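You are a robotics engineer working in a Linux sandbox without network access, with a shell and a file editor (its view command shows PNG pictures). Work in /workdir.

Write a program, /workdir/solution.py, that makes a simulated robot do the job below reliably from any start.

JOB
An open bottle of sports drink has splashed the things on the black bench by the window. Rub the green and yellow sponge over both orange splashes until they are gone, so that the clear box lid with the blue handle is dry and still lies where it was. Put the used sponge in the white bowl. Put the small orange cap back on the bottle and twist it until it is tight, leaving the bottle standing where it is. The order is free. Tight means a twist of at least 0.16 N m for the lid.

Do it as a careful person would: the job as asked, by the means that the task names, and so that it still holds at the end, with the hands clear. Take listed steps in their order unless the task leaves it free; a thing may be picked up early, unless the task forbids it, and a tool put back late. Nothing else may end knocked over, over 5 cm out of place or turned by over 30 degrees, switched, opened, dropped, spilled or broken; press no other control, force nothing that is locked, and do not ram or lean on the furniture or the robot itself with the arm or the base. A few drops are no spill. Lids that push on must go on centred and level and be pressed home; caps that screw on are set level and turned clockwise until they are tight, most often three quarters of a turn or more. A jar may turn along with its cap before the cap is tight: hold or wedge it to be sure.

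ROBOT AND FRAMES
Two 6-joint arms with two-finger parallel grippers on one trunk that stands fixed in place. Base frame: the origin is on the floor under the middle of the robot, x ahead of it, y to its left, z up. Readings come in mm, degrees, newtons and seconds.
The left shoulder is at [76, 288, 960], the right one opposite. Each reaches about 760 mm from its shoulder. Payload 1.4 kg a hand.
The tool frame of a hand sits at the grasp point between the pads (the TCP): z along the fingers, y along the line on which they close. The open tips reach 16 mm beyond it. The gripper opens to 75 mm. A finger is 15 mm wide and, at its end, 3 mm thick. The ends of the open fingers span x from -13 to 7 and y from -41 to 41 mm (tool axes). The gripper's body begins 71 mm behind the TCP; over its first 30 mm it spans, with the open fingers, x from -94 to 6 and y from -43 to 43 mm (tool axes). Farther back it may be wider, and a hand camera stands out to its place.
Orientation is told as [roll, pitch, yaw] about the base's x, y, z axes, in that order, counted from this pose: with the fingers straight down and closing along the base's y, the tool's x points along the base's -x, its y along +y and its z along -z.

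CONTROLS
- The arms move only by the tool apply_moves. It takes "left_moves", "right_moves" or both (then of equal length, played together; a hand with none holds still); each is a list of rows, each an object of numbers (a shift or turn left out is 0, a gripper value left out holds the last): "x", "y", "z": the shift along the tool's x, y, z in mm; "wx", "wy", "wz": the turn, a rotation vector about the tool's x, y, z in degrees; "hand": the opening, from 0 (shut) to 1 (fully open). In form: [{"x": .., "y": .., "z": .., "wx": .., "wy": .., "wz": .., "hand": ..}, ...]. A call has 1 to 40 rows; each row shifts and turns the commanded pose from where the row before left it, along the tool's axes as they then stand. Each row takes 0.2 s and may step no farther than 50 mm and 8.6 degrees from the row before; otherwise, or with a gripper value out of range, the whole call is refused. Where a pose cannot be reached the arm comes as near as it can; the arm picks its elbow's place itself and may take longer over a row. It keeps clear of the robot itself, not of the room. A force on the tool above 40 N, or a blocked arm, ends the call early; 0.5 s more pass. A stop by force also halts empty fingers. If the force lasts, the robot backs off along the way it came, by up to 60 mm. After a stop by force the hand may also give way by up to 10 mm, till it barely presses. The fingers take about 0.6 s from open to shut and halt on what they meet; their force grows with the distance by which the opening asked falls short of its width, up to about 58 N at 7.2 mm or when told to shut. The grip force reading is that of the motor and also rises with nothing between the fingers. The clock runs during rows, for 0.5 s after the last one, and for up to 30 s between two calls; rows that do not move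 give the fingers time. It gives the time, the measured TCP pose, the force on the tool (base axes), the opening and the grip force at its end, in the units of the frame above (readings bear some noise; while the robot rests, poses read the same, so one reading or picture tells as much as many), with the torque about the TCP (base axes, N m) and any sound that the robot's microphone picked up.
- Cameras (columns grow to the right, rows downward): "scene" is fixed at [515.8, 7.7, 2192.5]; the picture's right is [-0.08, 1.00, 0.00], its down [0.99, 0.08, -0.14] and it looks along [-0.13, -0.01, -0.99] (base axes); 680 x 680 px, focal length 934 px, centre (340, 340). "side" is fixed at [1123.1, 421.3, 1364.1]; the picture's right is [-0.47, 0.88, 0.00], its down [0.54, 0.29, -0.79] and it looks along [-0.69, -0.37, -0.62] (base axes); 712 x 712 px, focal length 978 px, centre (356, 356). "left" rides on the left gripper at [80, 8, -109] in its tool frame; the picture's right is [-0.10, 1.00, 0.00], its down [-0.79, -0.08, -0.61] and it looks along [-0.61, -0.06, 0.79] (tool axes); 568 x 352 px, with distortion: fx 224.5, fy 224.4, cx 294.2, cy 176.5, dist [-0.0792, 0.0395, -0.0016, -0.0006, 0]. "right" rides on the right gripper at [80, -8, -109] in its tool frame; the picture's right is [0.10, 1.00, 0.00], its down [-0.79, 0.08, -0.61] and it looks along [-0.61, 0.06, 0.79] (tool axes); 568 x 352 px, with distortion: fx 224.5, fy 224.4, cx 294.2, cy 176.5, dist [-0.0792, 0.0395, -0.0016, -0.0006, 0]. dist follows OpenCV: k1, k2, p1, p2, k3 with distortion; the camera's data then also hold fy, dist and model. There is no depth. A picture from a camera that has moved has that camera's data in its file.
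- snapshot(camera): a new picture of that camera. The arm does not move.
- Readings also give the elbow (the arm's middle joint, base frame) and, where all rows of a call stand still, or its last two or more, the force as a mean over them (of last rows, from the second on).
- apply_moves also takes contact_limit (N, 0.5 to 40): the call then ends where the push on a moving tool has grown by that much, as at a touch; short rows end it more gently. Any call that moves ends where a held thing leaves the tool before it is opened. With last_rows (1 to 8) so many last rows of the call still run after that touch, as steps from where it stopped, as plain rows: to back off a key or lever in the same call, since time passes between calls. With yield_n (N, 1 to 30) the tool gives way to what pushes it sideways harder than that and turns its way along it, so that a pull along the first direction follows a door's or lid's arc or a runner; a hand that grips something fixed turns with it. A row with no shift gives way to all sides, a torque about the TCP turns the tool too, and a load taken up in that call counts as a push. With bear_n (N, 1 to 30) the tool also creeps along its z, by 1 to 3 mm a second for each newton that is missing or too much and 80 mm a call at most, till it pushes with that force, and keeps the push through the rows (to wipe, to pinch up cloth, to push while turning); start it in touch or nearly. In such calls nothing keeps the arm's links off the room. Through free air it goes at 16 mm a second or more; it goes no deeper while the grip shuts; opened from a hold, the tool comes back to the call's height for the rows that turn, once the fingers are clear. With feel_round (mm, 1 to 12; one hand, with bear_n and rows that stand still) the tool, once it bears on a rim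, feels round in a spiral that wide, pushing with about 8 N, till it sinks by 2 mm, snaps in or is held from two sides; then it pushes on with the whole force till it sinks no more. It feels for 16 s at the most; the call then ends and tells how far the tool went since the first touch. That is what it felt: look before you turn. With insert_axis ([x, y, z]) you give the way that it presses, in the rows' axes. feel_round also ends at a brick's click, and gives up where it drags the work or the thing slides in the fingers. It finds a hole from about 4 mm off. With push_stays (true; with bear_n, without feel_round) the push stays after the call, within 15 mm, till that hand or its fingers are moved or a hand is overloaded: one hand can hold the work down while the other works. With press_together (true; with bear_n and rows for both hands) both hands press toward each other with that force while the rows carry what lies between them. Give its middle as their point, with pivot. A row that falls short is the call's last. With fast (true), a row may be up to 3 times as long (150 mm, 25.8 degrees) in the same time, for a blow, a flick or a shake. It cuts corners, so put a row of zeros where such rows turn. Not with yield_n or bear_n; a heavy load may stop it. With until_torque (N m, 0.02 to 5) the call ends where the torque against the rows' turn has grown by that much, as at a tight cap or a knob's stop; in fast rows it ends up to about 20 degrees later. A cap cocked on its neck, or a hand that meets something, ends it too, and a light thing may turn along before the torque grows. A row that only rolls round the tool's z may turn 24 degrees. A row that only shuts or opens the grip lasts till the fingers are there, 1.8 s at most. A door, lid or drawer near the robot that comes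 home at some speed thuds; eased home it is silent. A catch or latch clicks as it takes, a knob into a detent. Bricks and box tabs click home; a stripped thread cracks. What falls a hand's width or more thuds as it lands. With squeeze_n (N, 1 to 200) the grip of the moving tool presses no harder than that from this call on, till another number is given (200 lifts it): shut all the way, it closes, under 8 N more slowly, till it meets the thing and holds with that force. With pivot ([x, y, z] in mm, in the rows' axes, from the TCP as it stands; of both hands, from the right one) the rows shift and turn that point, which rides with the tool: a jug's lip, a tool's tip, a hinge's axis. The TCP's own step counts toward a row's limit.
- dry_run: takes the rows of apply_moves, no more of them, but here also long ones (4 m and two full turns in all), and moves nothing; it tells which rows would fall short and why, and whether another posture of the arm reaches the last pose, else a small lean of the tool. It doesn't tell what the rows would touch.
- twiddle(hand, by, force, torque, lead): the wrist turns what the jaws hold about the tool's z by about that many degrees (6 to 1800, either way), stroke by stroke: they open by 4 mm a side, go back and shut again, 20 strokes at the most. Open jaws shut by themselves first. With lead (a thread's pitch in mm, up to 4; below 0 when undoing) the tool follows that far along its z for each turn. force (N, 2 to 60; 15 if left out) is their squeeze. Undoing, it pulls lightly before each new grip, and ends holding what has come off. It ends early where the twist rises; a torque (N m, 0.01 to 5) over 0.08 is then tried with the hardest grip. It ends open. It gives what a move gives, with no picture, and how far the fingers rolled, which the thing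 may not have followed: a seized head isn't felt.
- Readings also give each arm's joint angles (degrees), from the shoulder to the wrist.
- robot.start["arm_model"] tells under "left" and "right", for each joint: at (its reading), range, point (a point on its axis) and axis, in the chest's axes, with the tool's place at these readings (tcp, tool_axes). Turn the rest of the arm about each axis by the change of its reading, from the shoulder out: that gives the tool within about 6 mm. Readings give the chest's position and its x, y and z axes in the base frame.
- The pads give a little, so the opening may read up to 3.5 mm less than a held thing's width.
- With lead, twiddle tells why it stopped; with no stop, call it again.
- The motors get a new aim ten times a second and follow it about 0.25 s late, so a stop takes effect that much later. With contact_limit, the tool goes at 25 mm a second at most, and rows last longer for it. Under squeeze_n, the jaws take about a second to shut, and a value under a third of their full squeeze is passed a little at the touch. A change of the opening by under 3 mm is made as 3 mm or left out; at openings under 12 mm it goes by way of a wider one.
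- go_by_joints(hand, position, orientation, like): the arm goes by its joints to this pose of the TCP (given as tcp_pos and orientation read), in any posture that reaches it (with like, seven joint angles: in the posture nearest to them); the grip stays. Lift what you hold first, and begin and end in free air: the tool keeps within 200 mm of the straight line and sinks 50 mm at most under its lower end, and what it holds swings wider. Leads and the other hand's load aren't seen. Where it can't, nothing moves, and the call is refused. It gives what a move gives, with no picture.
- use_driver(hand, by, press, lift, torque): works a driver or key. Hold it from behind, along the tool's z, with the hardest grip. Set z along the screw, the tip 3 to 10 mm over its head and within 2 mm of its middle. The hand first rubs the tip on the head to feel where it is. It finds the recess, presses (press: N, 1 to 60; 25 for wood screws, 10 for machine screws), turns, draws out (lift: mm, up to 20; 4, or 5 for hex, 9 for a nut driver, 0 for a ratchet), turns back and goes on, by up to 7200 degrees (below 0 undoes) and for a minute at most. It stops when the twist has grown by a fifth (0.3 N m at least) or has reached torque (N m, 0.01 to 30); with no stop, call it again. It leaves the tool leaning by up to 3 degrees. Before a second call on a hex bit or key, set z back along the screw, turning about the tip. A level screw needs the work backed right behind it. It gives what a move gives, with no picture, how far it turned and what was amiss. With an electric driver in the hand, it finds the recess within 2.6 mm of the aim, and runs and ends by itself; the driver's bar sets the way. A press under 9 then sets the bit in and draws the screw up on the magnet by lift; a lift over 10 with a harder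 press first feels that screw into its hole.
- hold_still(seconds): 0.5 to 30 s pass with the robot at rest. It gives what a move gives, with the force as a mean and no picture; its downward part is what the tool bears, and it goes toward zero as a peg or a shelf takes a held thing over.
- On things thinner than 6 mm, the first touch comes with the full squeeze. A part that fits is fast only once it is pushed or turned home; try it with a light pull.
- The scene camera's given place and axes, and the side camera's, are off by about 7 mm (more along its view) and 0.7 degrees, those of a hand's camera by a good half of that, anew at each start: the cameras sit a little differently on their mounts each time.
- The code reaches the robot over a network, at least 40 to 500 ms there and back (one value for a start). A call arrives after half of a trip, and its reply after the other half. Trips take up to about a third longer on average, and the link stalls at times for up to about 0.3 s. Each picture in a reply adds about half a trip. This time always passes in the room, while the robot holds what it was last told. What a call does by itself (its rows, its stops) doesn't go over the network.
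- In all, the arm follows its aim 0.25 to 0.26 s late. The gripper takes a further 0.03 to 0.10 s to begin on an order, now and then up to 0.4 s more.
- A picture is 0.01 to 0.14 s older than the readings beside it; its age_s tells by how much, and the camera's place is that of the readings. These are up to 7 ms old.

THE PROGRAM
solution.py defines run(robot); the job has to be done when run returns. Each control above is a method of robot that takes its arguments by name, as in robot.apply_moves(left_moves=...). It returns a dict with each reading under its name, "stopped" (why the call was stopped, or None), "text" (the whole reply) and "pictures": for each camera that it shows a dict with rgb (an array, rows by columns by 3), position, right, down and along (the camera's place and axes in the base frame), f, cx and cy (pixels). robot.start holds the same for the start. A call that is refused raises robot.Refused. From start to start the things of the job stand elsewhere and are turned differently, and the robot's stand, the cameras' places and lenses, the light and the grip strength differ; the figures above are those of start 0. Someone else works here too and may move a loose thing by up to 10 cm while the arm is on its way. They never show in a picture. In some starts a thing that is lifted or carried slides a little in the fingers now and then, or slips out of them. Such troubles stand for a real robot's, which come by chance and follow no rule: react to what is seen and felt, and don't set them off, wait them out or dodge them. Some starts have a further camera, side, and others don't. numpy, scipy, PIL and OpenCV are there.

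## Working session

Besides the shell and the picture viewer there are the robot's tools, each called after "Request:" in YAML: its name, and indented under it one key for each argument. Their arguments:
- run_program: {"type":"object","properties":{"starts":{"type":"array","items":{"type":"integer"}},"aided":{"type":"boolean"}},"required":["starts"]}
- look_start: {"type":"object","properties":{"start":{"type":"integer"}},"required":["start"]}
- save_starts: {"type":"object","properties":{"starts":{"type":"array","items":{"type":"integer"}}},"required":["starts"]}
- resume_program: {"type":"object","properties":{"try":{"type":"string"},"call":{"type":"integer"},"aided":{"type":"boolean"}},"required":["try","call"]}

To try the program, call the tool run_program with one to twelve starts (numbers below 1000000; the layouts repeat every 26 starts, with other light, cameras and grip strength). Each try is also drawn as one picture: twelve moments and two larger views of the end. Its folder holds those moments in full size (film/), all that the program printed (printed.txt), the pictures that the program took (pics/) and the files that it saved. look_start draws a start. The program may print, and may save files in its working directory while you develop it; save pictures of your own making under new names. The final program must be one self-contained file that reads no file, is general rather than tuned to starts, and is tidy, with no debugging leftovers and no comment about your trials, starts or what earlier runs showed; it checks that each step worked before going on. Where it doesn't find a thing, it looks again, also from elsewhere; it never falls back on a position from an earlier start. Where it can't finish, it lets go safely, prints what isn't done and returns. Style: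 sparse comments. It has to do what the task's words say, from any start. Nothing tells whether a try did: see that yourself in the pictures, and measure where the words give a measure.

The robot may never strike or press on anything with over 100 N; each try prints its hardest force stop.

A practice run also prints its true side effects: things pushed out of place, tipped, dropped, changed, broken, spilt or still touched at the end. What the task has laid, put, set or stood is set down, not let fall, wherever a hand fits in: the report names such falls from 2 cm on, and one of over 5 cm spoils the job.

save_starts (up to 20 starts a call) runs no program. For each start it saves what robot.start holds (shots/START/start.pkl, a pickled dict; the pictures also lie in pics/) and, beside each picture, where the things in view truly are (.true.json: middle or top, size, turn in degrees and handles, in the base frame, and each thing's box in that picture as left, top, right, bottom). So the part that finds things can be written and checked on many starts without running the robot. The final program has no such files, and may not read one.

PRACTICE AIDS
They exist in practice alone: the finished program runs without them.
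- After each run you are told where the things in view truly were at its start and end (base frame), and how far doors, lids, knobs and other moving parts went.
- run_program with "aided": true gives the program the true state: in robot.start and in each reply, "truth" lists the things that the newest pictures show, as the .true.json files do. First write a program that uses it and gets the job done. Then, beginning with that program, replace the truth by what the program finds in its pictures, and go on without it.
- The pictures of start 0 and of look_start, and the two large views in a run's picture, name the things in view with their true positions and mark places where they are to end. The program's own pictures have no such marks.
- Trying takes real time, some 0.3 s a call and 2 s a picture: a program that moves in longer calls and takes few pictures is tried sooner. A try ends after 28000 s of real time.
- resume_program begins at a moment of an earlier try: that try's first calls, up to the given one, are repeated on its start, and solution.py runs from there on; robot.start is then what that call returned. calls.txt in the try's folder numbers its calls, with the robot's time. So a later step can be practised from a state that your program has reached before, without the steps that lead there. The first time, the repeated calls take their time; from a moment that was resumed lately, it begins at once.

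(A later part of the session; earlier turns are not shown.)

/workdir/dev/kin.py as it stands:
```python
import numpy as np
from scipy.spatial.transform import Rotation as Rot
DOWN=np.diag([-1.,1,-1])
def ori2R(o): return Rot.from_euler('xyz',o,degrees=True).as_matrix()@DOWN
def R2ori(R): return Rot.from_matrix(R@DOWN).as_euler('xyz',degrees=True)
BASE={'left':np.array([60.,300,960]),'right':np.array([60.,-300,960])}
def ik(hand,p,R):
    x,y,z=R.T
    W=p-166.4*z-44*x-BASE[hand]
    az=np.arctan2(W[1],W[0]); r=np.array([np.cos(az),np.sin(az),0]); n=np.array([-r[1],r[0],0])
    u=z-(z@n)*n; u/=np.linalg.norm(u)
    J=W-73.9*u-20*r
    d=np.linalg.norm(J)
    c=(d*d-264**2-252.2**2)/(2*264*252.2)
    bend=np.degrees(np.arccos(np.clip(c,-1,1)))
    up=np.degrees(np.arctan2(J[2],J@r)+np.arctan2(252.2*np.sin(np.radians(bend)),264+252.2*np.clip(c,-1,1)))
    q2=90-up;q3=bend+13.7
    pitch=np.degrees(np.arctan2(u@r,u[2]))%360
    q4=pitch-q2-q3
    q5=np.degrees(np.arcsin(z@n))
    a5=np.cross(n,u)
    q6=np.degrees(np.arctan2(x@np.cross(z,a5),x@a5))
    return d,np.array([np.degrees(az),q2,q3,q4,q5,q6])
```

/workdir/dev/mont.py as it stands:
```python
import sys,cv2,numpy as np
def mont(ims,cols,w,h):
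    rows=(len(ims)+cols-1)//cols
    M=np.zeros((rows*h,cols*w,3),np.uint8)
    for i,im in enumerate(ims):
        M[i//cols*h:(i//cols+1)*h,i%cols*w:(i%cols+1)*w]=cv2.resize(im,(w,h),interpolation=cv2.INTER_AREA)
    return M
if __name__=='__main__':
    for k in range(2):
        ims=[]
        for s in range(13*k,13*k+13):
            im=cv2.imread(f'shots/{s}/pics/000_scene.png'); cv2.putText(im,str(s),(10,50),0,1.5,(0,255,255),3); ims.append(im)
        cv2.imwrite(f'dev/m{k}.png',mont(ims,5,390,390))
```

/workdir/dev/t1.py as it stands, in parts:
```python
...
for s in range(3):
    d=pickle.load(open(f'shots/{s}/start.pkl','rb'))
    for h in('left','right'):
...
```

```bash
cd /workdir/runs/003_start0; ls . pics film; cut -c1-260 printed.txt | head -90; head -20 calls.txt
```

```text
.:
calls.txt
film
film.png
log.pkl
pics
printed.txt
solution.py

film:
00_0s.png
01_5s.png
02_5s.png
03_10s.png
04_15s.png
05_20s.png
06_20s.png
07_27s.png
08_34s.png
09_36s.png
10_36s.png
11_37s.png

pics:
000_left.json
000_left.png
000_right.json
000_right.png
000_scene.json
000_scene.png
000_side.json
000_side.png
034_right.json
034_right.png
038_right.json
038_right.png
040_right.json
040_right.png
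042_right.json
042_right.png
045_left.json
045_left.png
047_left.json
047_left.png
048_scene.json
048_scene.png
[{'name': 'sponge', 'centre': [398.0, 100.0, 456.0], 'corners': [[349.0, 122.0, 457.0], [359.0, 63.0, 443.0], [447.0, 78.0, 443.0], [437.0, 137.0, 443.0]], 'top_z': 472.0}, {'name': 'plastic bowl', 'centre': [446.0, -58.0, 463.0], 'size': [170.0, 166.0, 47.0],
zero t 0.9 right [432.3, -278.6, 831.3] [0.4, -0.3, -0.1] F [-0.7, 0.2, 0.2] T [-0.04, -0.01, 0.01] op 75.1 0.1 stop None []
time: 0.9
left_tcp_pos: [324.3, 82.7, 891.0]
left_orientation: [0.0, -0.6, -0.1]
left_contact_force: [0.4, 0.2, -0.3]
left_mean force: [-0.14, -0.1, -0.19]
left_wrist_torque: [0.01, 0.03, -0.02]
left_opening: 75.1
left_grasp_force: 0.0
left_joint angles: [35.3, 25.2, 0.0, 94.0, 60.3, 90.4, 35.2]
left_elbow: [168.1, 222.9, 1199.0]
right_tcp_pos: [432.3, -278.6, 831.3]
right_orientation: [0.4, -0.3, -0.1]
right_contact_force: [-0.7, 0.2, 0.2]
right_mean force: [0.49, -0.04, -0.04]
right_wrist_torque: [-0.04, -0.01, 0.01]
right_opening: 75.1
right_grasp_force: 0.1
right_joint angles: [2.7, 38.0, 0.0, 88.2, 53.5, 89.6, 2.8]
right_elbow: [242.0, -291.1, 1168.0]
right joints allow a turn about the tool's z of: [120.0, -120.0]
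chest position: [0.2, 0.1, 960.2]
chest axes: [[1.0, 0.0, 0.0], [0.0, 1.0, 0.0], [0.0, 0.0, 1.0]]
dict_keys(['stopped', 'text', 'time', 'left_tcp_pos', 'left_orientation', 'left_contact_force', 'left_mean force', 'left_wrist_torque', 'left_opening', 'left_grasp_force', 'left_joint angles', 'left_elbow', 'right_tcp_pos', 'right_orientation', 'right_contact_
zero t 1.7 right [432.3, -278.5, 831.3] [0.4, -0.3, -0.1] F [-0.3, -0.5, -0.4] T [0.02, 0.01, -0.01] op 75.1 0.0 stop None []
z30 t 2.6 right [434.9, -278.3, 806.6] [0.5, -1.0, 0.0] F [-0.5, 0.1, 1.7] T [-0.01, 0.07, 0.05] op 75.1 0.0 stop None []
zero t 3.4 right [434.8, -278.4, 806.6] [0.5, -1.0, 0.0] F [0.2, 0.6, 1.7] T [-0.01, 0.0, 0.04] op 75.1 0.2 stop None []
z-30 t 4.3 right [427.5, -278.5, 823.4] [0.4, 1.1, 0.0] F [-0.2, -0.6, -3.4] T [-0.03, -0.03, 0.01] op 75.1 0.2 stop None []
z2 t 5.1 right [427.8, -278.7, 823.2] [0.4, 1.1, 0.0] F [2.6, -0.1, -1.3] T [0.0, -0.01, -0.01] op 75.1 0.1 stop None []
z2 t 6.1 right [428.7, -278.8, 822.8] [0.4, 0.8, 0.0] F [0.5, 0.0, -1.6] T [0.01, 0.06, 0.0] op 75.1 0.1 stop None []
z2 t 6.9 right [429.9, -279.1, 822.6] [0.4, 0.5, -0.1] F [3.3, 0.5, 0.2] T [0.0, 0.05, 0.01] op 75.1 0.2 stop None []
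z2 t 7.8 right [432.0, -278.8, 822.3] [0.4, 0.0, -0.1] F [4.0, -0.7, -0.2] T [-0.02, 0.04, -0.01] op 75.1 0.0 stop None []
z-2 t 8.6 right [431.8, -278.8, 822.4] [0.4, 0.1, -0.1] F [1.6, 0.6, -1.0] T [0.04, 0.0, -0.06] op 75.1 0.2 stop None []
z-2 t 9.4 right [431.0, -278.9, 822.6] [0.4, 0.3, -0.1] F [0.8, 0.4, -1.7] T [0.05, -0.02, -0.02] op 75.1 0.1 stop None []
z-2 t 10.3 right [429.4, -279.0, 823.5] [0.4, 0.6, -0.1] F [0.3, 0.0, -3.2] T [-0.03, -0.03, 0.0] op 75.1 0.1 stop None []
z-2 t 11.1 right [428.9, -279.0, 824.5] [0.4, 0.7, -0.1] F [0.6, -0.2, -2.3] T [-0.02, -0.06, 0.02] op 75.1 0.1 stop None []
y2 t 12.0 right [429.5, -278.1, 825.1] [0.4, 0.6, 0.0] F [0.1, -0.6, -1.8] T [-0.02, -0.02, 0.01] op 75.1 0.1 stop None []
y2 t 12.8 right [429.5, -276.2, 825.0] [0.4, 0.6, 0.1] F [1.1, -0.6, -1.6] T [-0.03, 0.02, 0.04] op 75.1 0.1 stop None []
y2 t 13.7 right [429.3, -274.2, 825.1] [0.4, 0.6, 0.1] F [0.4, -0.4, -1.6] T [0.05, -0.05, 0.05] op 75.1 0.0 stop None []
y2 t 14.5 right [429.3, -272.6, 825.3] [0.4, 0.6, 0.1] F [1.0, -0.4, -2.6] T [0.0, -0.06, 0.06] op 75.1 0.1 stop None []
y-2 t 15.4 right [429.3, -273.0, 825.4] [0.4, 0.6, 0.0] F [1.1, 0.3, -1.8] T [0.01, -0.01, -0.01] op 75.1 0.0 stop None []
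y-2 t 16.2 right [429.6, -274.1, 825.2] [0.4, 0.5, -0.1] F [0.6, -0.1, -2.2] T [0.0, -0.04, -0.02] op 75.1 0.2 stop None []
y-2 t 17.1 right [429.7, -274.7, 825.3] [0.4, 0.5, 0.0] F [0.7, 0.4, -2.2] T [0.01, -0.03, -0.04] op 75.1 0.1 stop None []
y-2 t 17.9 right [429.9, -277.5, 825.4] [0.4, 0.5, -0.1] F [0.9, -0.2, -1.7] T [-0.03, -0.04, -0.02] op 75.1 0.0 stop None []
x2 t 18.8 right [430.7, -277.2, 827.1] [0.4, 0.2, -0.1] F [8.2, 0.5, -1.3] T [-0.01, 0.02, -0.02] op 75.1 0.0 stop None []
x2 t 19.6 right [427.5, -277.5, 827.1] [0.4, 0.5, -0.1] F [4.9, 0.2, 0.1] T [0.01, 0.02, -0.03] op 75.1 0.1 stop None []
x2 t 20.5 right [425.3, -277.8, 827.4] [0.4, 0.5, -0.1] F [5.2, 1.0, -2.2] T [0.05, 0.04, -0.01] op 75.1 0.0 stop None []
x2 t 21.3 right [422.8, -277.8, 827.8] [0.4, 0.5, -0.1] F [6.3, 1.3, -0.7] T [-0.01, 0.03, -0.03] op 75.1 0.0 stop None []
x-2 t 22.2 right [422.9, -277.7, 827.9] [0.4, 0.5, -0.1] F [-1.5, -0.1, -1.2] T [-0.04, -0.01, -0.04] op 75.1 0.1 stop None []
x-2 t 23.0 right [426.6, -277.7, 829.8] [0.4, -0.1, -0.1] F [-4.7, -0.1, -0.9] T [0.02, 0.01, 0.0] op 75.1 0.0 stop None []
x-2 t 23.9 right [429.7, -277.5, 832.2] [0.4, -0.5, -0.1] F [-7.2, -0.1, 0.3] T [0.01, -0.07, -0.03] op 75.1 0.1 stop None []
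x-2 t 24.8 right [431.9, -277.3, 833.5] [0.5, -0.7, -0.1] F [-5.2, 0.1, 1.0] T [-0.01, -0.05, -0.02] op 75.1 0.1 stop None []
dict_keys(['stopped', 'text', 'taken', 'truth', 'pictures']) taken
{'stopped': None, 'text': 'right hand would fall short: row 1 (row 1: the arm is stretched; short by 74.0 mm and 0.0 degrees; no clear posture reaches the last pose from here; it does with the tool turned by [0.0, -30.0, 0.0] degrees about the base axes)', 'ri
a ->[ 540 -200  700] [  0. -20.   0.] t 27.1 right [537.7, -202.8, 699.5] [0.3, -19.3, -0.1] F [-7.0, -2.5, 4.0] T [0.02, 0.04, 0.08] op 75.1 0.1 stop None []
b ->[ 540 -200  560] [  0. -20.   0.] t 29.0 right [542.2, -200.1, 561.6] [0.0, -20.0, 0.2] F [-4.1, -0.9, 4.7] T [0.0, 0.11, 0.0] op 75.1 0.0 stop None []
c ->[ 530 -200  500] [  0. -20.   0.] t 30.6 right [538.0, -198.3, 505.4] [0.4, -20.9, -0.5] F [4.1, 1.0, -0.6] T [-0.06, 0.18, -0.03] op 75.1 0.1 stop None []
d ->[450 220 620] [  0. -10.   0.] t 33.6 left [450.4, 218.9, 623.9] [0.0, -9.9, 0.0] F [-5.2, 0.2, 3.9] T [-0.01, 0.01, 0.05] op 75.1 0.0 stop None []
e ->[450 220 520] [  0. -10.   0.] t 35.2 left [449.7, 221.0, 519.6] [0.0, -10.0, 0.0] F [-3.5, 1.3, 4.4] T [0.0, 0.08, 0.03] op 75.1 0.1 stop None []
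time: 37.3
left_tcp_pos: [449.8, 221.1, 519.7]
left_orientation: [0.0, -10.0, 0.0]
left_contact_force: [-2.3, 0.3, 3.4]
left_mean force: [-2.95, 0.08, 3.36]
left_wrist_torque: [0.01, 0.04, 0.02]
left_opening: 75.1
left_grasp_force: 0.0
left_joint angles: [11.1, 84.0, 0.0, 82.3, 3.9, 91.9, 10.9]
left_elbow: [337.0, 246.3, 987.9]
right_tcp_pos: [537.6, -198.0, 504.9]
right_orientation: [0.4, -20.9, -0.5]
right_contact_force: [1.0, -0.2, 2.9]
right_mean force: [0.63, 0.08, 2.15]
right_wrist_torque: [-0.04, 0.15, -0.06]
right_opening: 75.1
right_grasp_force: 0.0
right_joint angles: [12.4, 94.5, 0.0, 59.5, 5.4, 94.1, 12.0]
right_elbow: [336.9, -239.2, 938.9]
chest position: [0.2, 0.1, 960.2]
chest axes: [[1.0, 0.0, 0.0], [0.0, 1.0, 0.0], [0.0, 0.0, 1.0]]
1 0.9 s apply_moves
2 1.7 s apply_moves
3 2.6 s apply_moves
4 3.4 s apply_moves
5 4.3 s apply_moves
6 5.1 s apply_moves
7 6.1 s apply_moves
8 6.9 s apply_moves
9 7.8 s apply_moves
10 8.6 s apply_moves
11 9.4 s apply_moves
12 10.3 s apply_moves
13 11.1 s apply_moves
14 12.0 s apply_moves
15 12.8 s apply_moves
16 13.7 s apply_moves
17 14.5 s apply_moves
18 15.4 s apply_moves
19 16.2 s apply_moves
20 17.1 s apply_moves
```

View /workdir/runs/003_start0/film.png

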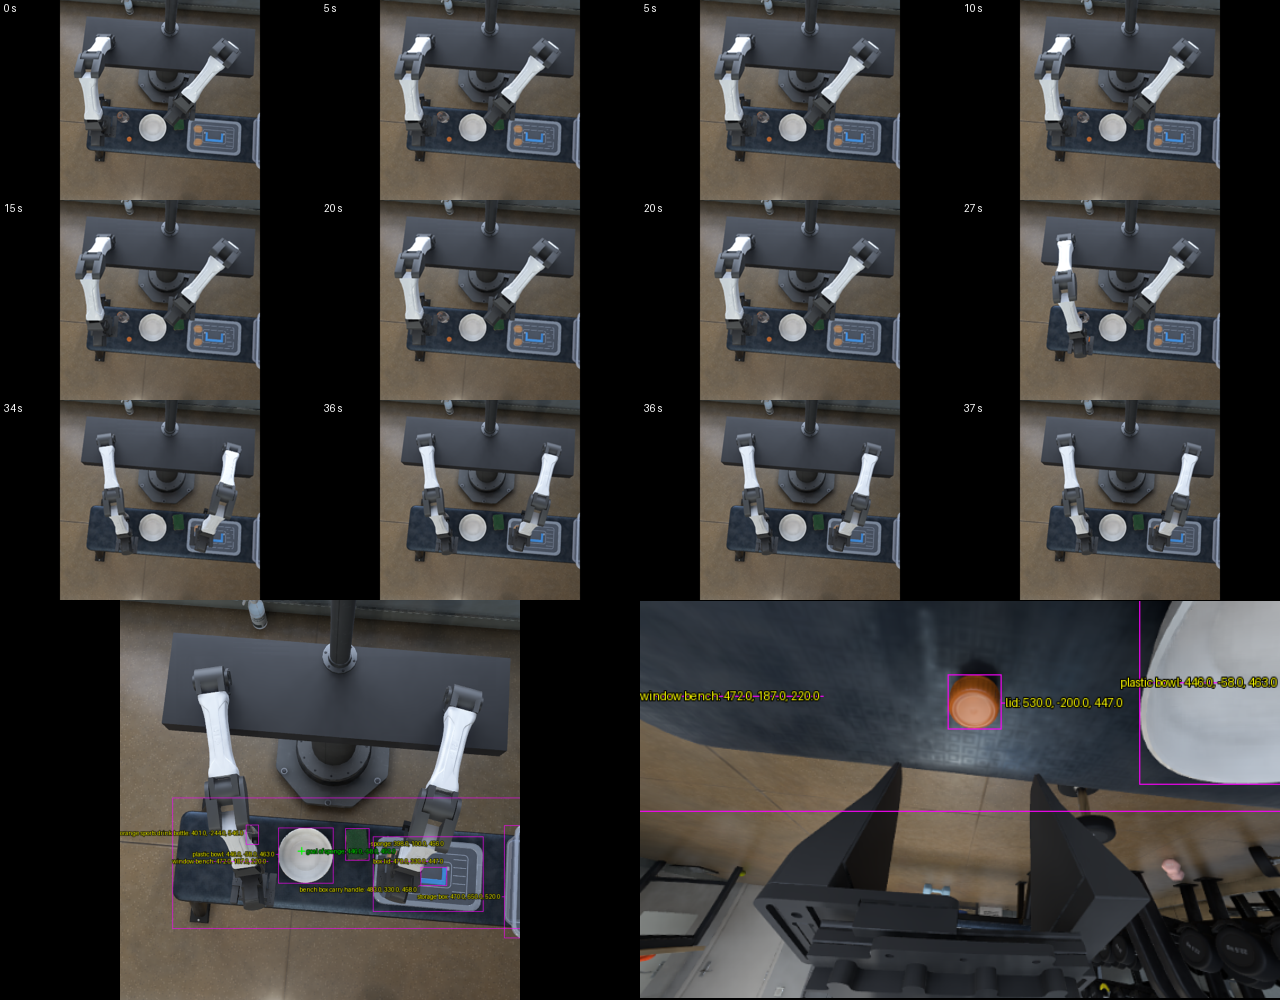

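```bash
cd /workdir; python3 - <<'E'
import cv2,json,numpy as np,sys
sys.path.insert(0,'dev')
from mont import mont
ims=[cv2.imread(f'runs/003_start0/pics/{n}.png') for n in ['038_right','040_right','042_right','045_left','047_left','034_right']]
cv2.imwrite('dev/m0.png',mont(ims,2,852,528))
E
cat > dev/t2.py <<'E'
import sys; sys.path.insert(0,'dev')
from kin import *
import pickle,json,cv2
from mont import mont
def proj(c,P):
    d=np.atleast_2d(P)-c['position']; z=d@c['along']
    return np.c_[c['cx']+c['f']*(d@c['right'])/z,c['cy']+c['f']*(d@c['down'])/z],z
ims=[]
for s in range(40):
    d=pickle.load(open(f'shots/{s}/start.pkl','rb'))
    for cn in('side','scene'):
      c=d['pictures'][cn]
      for h in('left','right'):
        p=np.array(d[h+'_tcp_pos']);R=ori2R(d[h+'_orientation'])
        m=p+R@[-20,0,-130]
        uv,z=proj(c,m); r=int(200*c['f']/z[0]); u,v=uv[0].astype(int); H,W=c['rgb'].shape[:2]
        v_=(m-c['position']);v_/=np.linalg.norm(v_)
        if u-r*.6>0 and v-r*.7>0 and u+r*.6<W and v+r*.7<H and abs(v_[2])<.62 and r>100:
            im=cv2.copyMakeBorder(c['rgb'][...,::-1],400,400,400,400,0)[v-r+400:v+r+400,u-r+400:u+r+400]
            im=cv2.resize(((im/255.)**.6*255).astype(np.uint8),(600,600),interpolation=cv2.INTER_CUBIC)
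            for q in ([0,0,0],[80,8 if h=='left' else -8,-109],[-44,0,-166],[-44,0,-240]):
                a=(proj(c,p+R@q)[0][0]-[u-r,v-r])*300/r
                cv2.circle(im,tuple(a.astype(int)),3,(0,0,255),-1)
            cv2.putText(im,f'{s} {cn} {h} {np.round(v_,2)}',(5,20),0,.6,(0,255,255),1)
            ims.append(im)
print(len(ims))
cv2.imwrite('dev/m1.png',mont(ims[:9],3,600,600))
E
python3 dev/t2.py
```

```text
12
```

View /workdir/dev/m0.png

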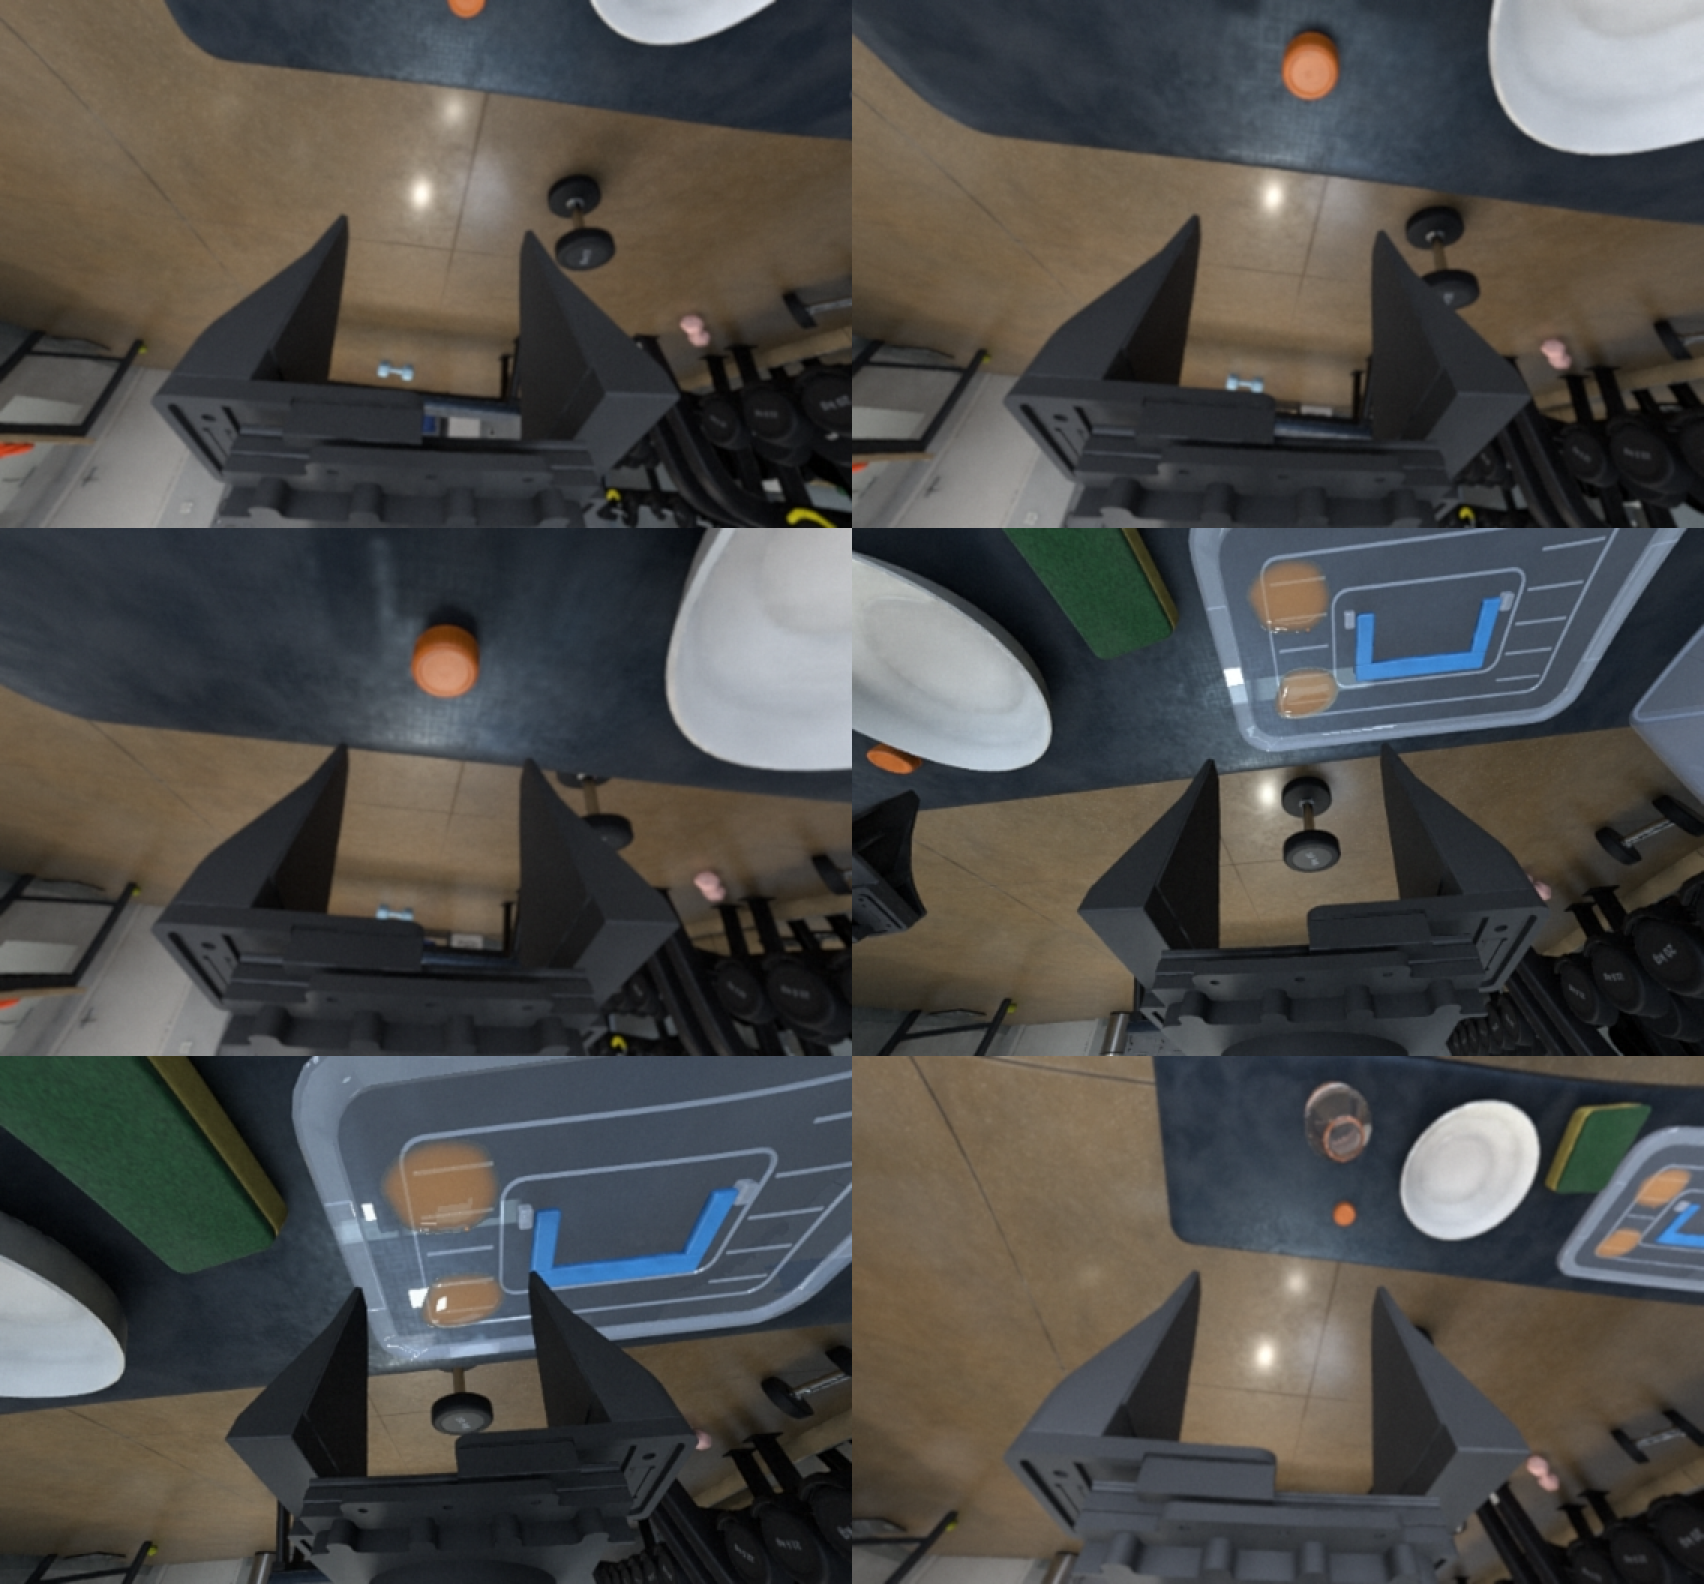

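View /workdir/dev/m1.png

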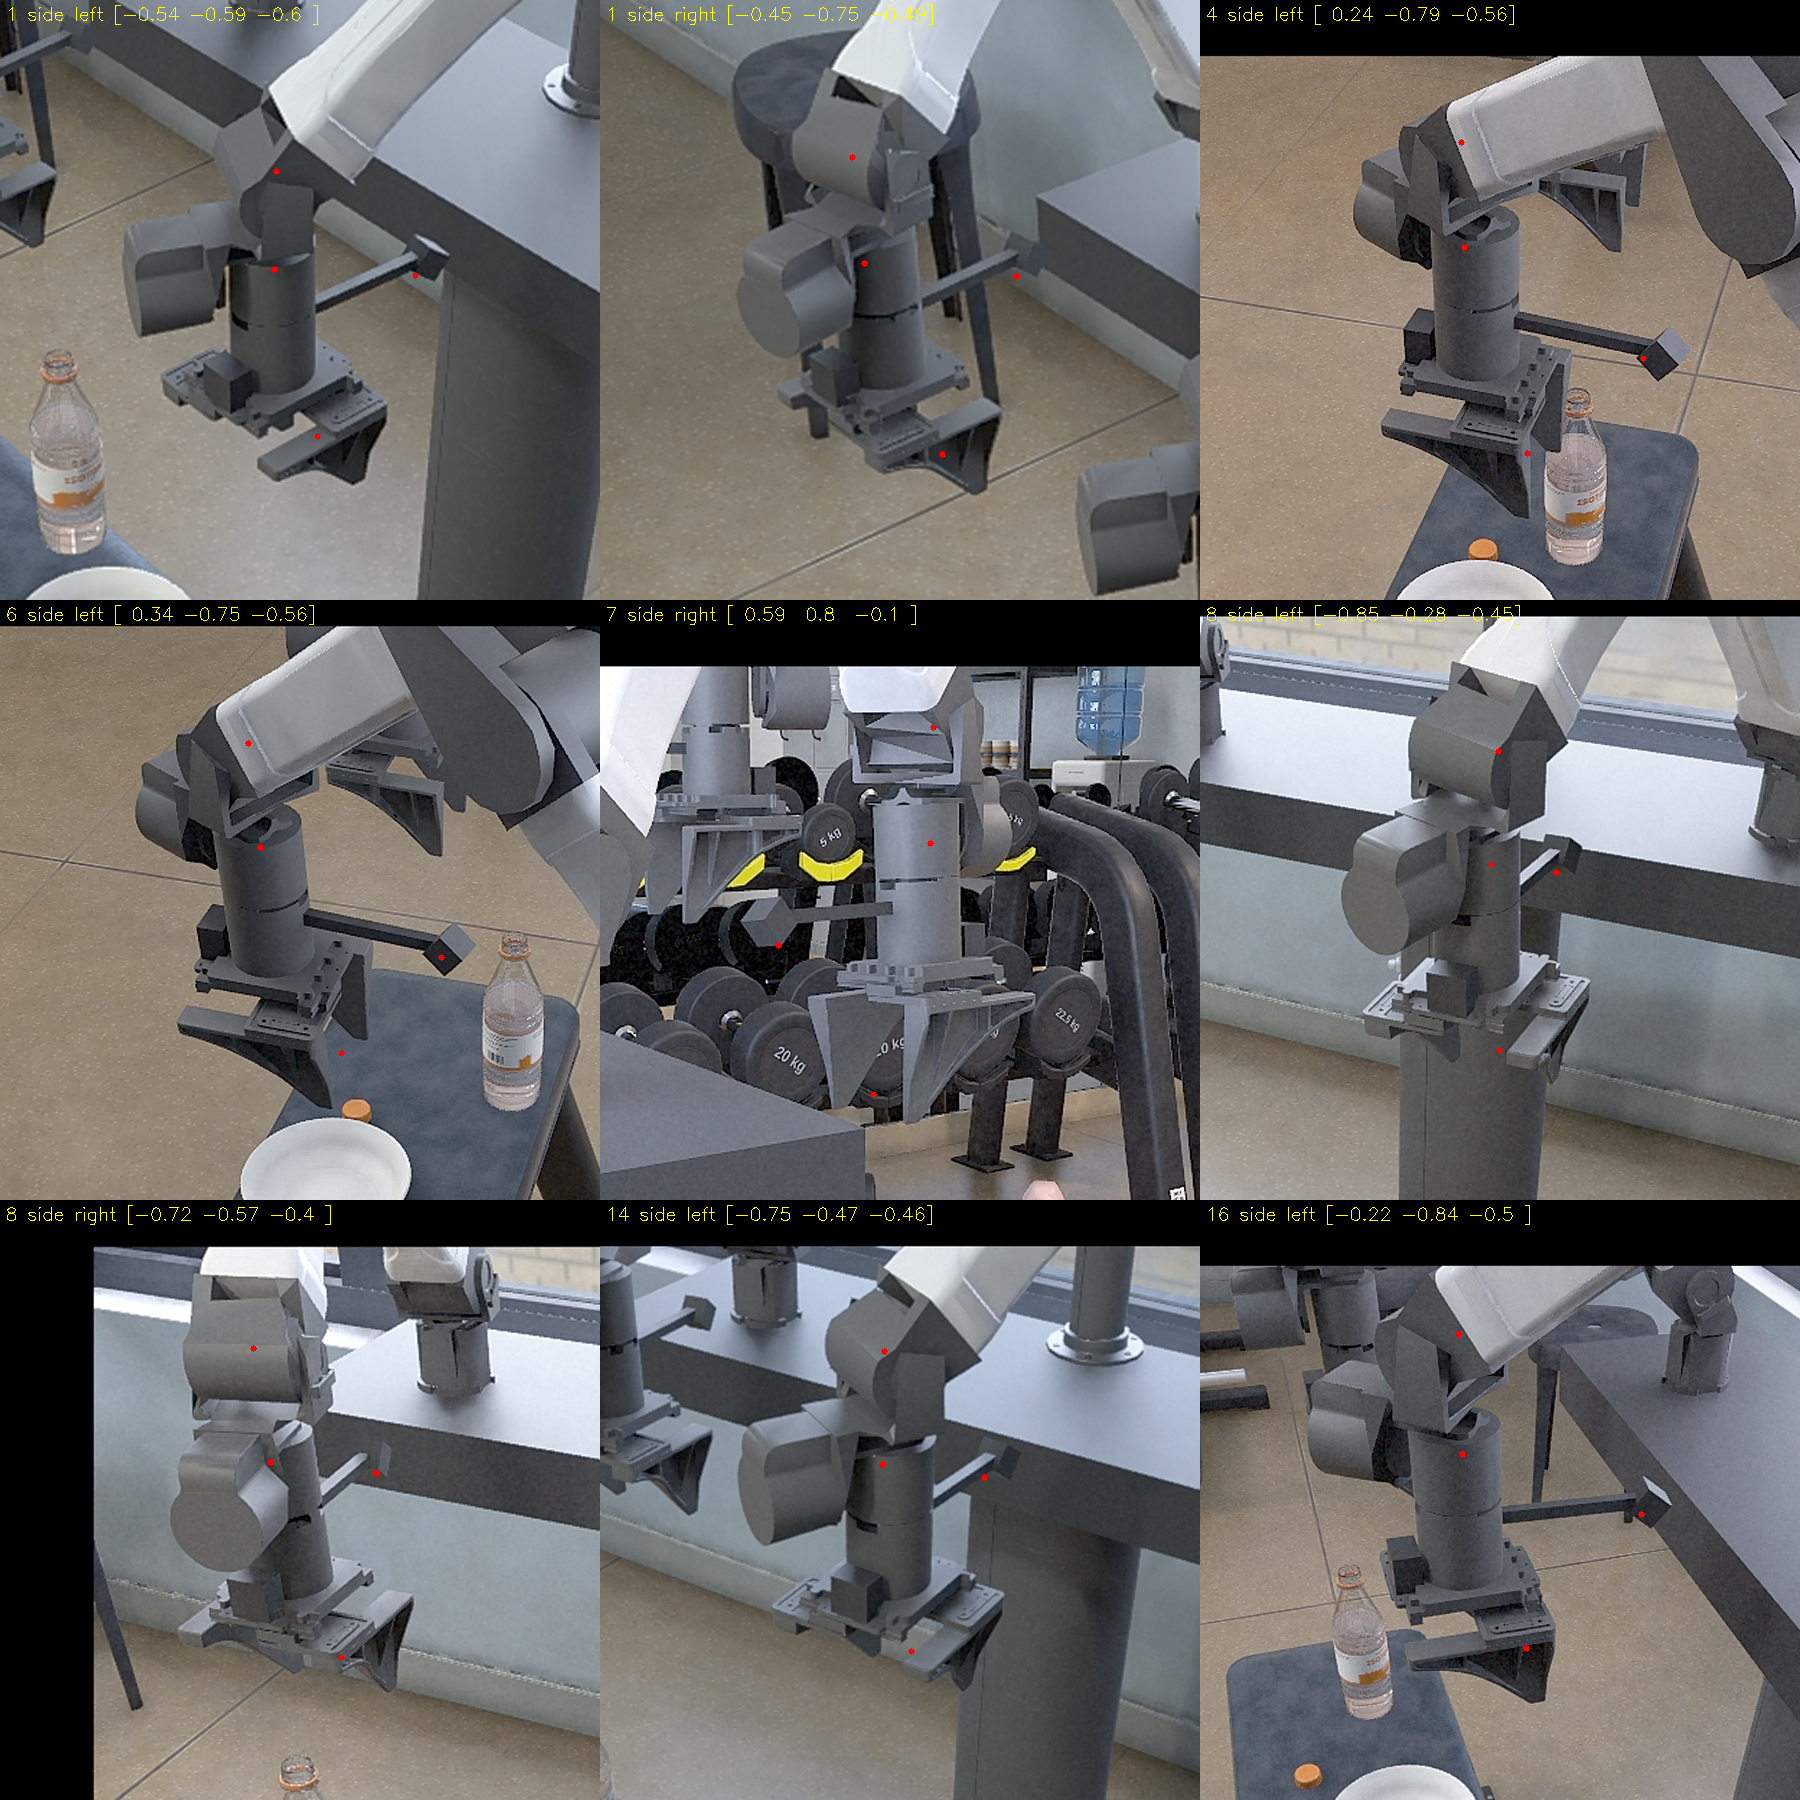

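```bash
cd /workdir; cat > dev/t3.py <<'E'
import sys; sys.path.insert(0,'dev')
from kin import *
import pickle,json,cv2
from mont import mont
ims=[];ims2=[]
for s in range(20):
    d=pickle.load(open(f'shots/{s}/start.pkl','rb'))
    c=d['pictures']['right']
    print(s,c['rgb'].shape,c['f'],c['cx'],c['cy'],c['dist'],end=' | ')
    p=np.array(d['right_tcp_pos']);R=ori2R(d['right_orientation'])
    print(np.round(R.T@(c['position']-p),1),np.round(R.T@c['along'],3),'| scene',d['pictures']['scene']['rgb'].shape,d['pictures']['scene']['f'],d['pictures']['scene']['position'])
    ims.append(c['rgb'][...,::-1])
cv2.imwrite('dev/m0.png',mont(ims,4,480,298))
E
python3 dev/t3.py
```

```text
0 (352, 568, 3) 224.5 294.2 176.5 [-0.0792  0.0395 -0.0016 -0.0006  0.    ] | [  79.7   -6.8 -108.7] [-0.61  0.06  0.79] | scene (680, 680, 3) 934.1 [ 515.8    7.7 2192.5]
1 (352, 568, 3) 224.5 294.2 176.5 [-0.0792  0.0395 -0.0016 -0.0006  0.    ] | [  79.6   -8.8 -108.8] [-0.61   0.059  0.79 ] | scene (680, 680, 3) 776.6 [ 104.5   78.  1419.6]
2 (352, 568, 3) 224.5 294.2 176.5 [-0.0792  0.0395 -0.0016 -0.0006  0.    ] | [  80.9   -8.3 -108.8] [-0.609  0.06   0.791] | scene (680, 680, 3) 657.8 [  57.2   95.4 1407.6]
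3 (352, 568, 3) 224.5 294.2 176.5 [-0.0792  0.0395 -0.0016 -0.0006  0.    ] | [  79.3   -8.6 -108.7] [-0.609  0.059  0.791] | scene (680, 680, 3) 707.0 [ 441.2  242.7 1445.5]
4 (352, 568, 3) 224.5 294.2 176.5 [-0.0792  0.0395 -0.0016 -0.0006  0.    ] | [  80.    -6.2 -108.5] [-0.61   0.059  0.79 ] | scene (680, 680, 3) 692.0 [ 619.5  161.1 1397.1]
5 (352, 568, 3) 224.5 294.2 176.5 [-0.0792  0.0395 -0.0016 -0.0006  0.    ] | [  81.5   -7.8 -108.7] [-0.609  0.06   0.791] | scene (680, 680, 3) 934.1 [ 511.4  132.  1799.7]
6 (352, 568, 3) 224.5 294.2 176.5 [-0.0792  0.0395 -0.0016 -0.0006  0.    ] | [  79.6   -7.3 -108.7] [-0.609  0.06   0.791] | scene (680, 680, 3) 645.1 [  76.7   78.  1424.2]
7 (352, 568, 3) 224.5 294.2 176.5 [-0.0792  0.0395 -0.0016 -0.0006  0.    ] | [  78.8   -7.3 -108.3] [-0.608  0.059  0.791] | scene (680, 680, 3) 690.0 [ 234.    69.4 1446.7]
8 (352, 568, 3) 224.5 294.2 176.5 [-0.0792  0.0395 -0.0016 -0.0006  0.    ] | [  79.2   -8.4 -108.8] [-0.61   0.061  0.79 ] | scene (680, 680, 3) 934.1 [ 725.3 -241.  1752.4]
9 (352, 568, 3) 224.5 294.2 176.5 [-0.0792  0.0395 -0.0016 -0.0006  0.    ] | [  79.2   -7.3 -108.7] [-0.611  0.059  0.79 ] | scene (680, 680, 3) 627.3 [ 189.5 -100.1 1435.9]
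10 (352, 568, 3) 224.5 294.2 176.5 [-0.0792  0.0395 -0.0016 -0.0006  0.    ] | [  80.2   -8.7 -108.9] [-0.609  0.062  0.791] | scene (680, 680, 3) 757.0 [ 131.3  -56.3 1411.2]
11 (352, 568, 3) 224.5 294.2 176.5 [-0.0792  0.0395 -0.0016 -0.0006  0.    ] | [  79.7   -6.5 -108.5] [-0.609  0.059  0.791] | scene (680, 680, 3) 626.3 [  77.3  -94.2 1426.8]
12 (352, 568, 3) 224.5 294.2 176.5 [-0.0792  0.0395 -0.0016 -0.0006  0.    ] | [  79.1   -8.3 -108.9] [-0.61  0.06  0.79] | scene (680, 680, 3) 934.1 [ 414.5 -256.4 1802. ]
13 (352, 568, 3) 224.5 294.2 176.5 [-0.0792  0.0395 -0.0016 -0.0006  0.    ] | [  79.6   -8.8 -108.7] [-0.609  0.058  0.791] | scene (680, 680, 3) 934.1 [ 452.3 -340.2 2204.2]
14 (352, 568, 3) 224.5 294.2 176.5 [-0.0792  0.0395 -0.0016 -0.0006  0.    ] | [  79.9   -9.  -108.6] [-0.608  0.06   0.792] | scene (680, 680, 3) 934.1 [ 776.3  -27.9 1747.1]
15 (352, 568, 3) 224.5 294.2 176.5 [-0.0792  0.0395 -0.0016 -0.0006  0.    ] | [  79.2   -7.2 -108.8] [-0.608  0.061  0.792] | scene (680, 680, 3) 628.0 [ 220.9  -56.9 1459.1]
16 (352, 568, 3) 224.5 294.2 176.5 [-0.0792  0.0395 -0.0016 -0.0006  0.    ] | [  80.9   -7.8 -108.7] [-0.611  0.059  0.79 ] | scene (680, 680, 3) 693.7 [ 107.8  -48.7 1461.9]
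17 (352, 568, 3) 224.5 294.2 176.5 [-0.0792  0.0395 -0.0016 -0.0006  0.    ] | [  81.3   -7.8 -108.5] [-0.608  0.059  0.792] | scene (680, 680, 3) 685.0 [ 105.7  -39.1 1422.4]
18 (352, 568, 3) 224.5 294.2 176.5 [-0.0792  0.0395 -0.0016 -0.0006  0.    ] | [  79.6   -8.4 -109.1] [-0.608  0.059  0.792] | scene (680, 680, 3) 718.4 [ 101.4   -2.3 1406.8]
19 (352, 568, 3) 224.5 294.2 176.5 [-0.0792  0.0395 -0.0016 -0.0006  0.    ] | [  80.8   -8.6 -108.9] [-0.609  0.059  0.791] | scene (680, 680, 3) 612.8 [  53.5 -119.6 1428.2]
```

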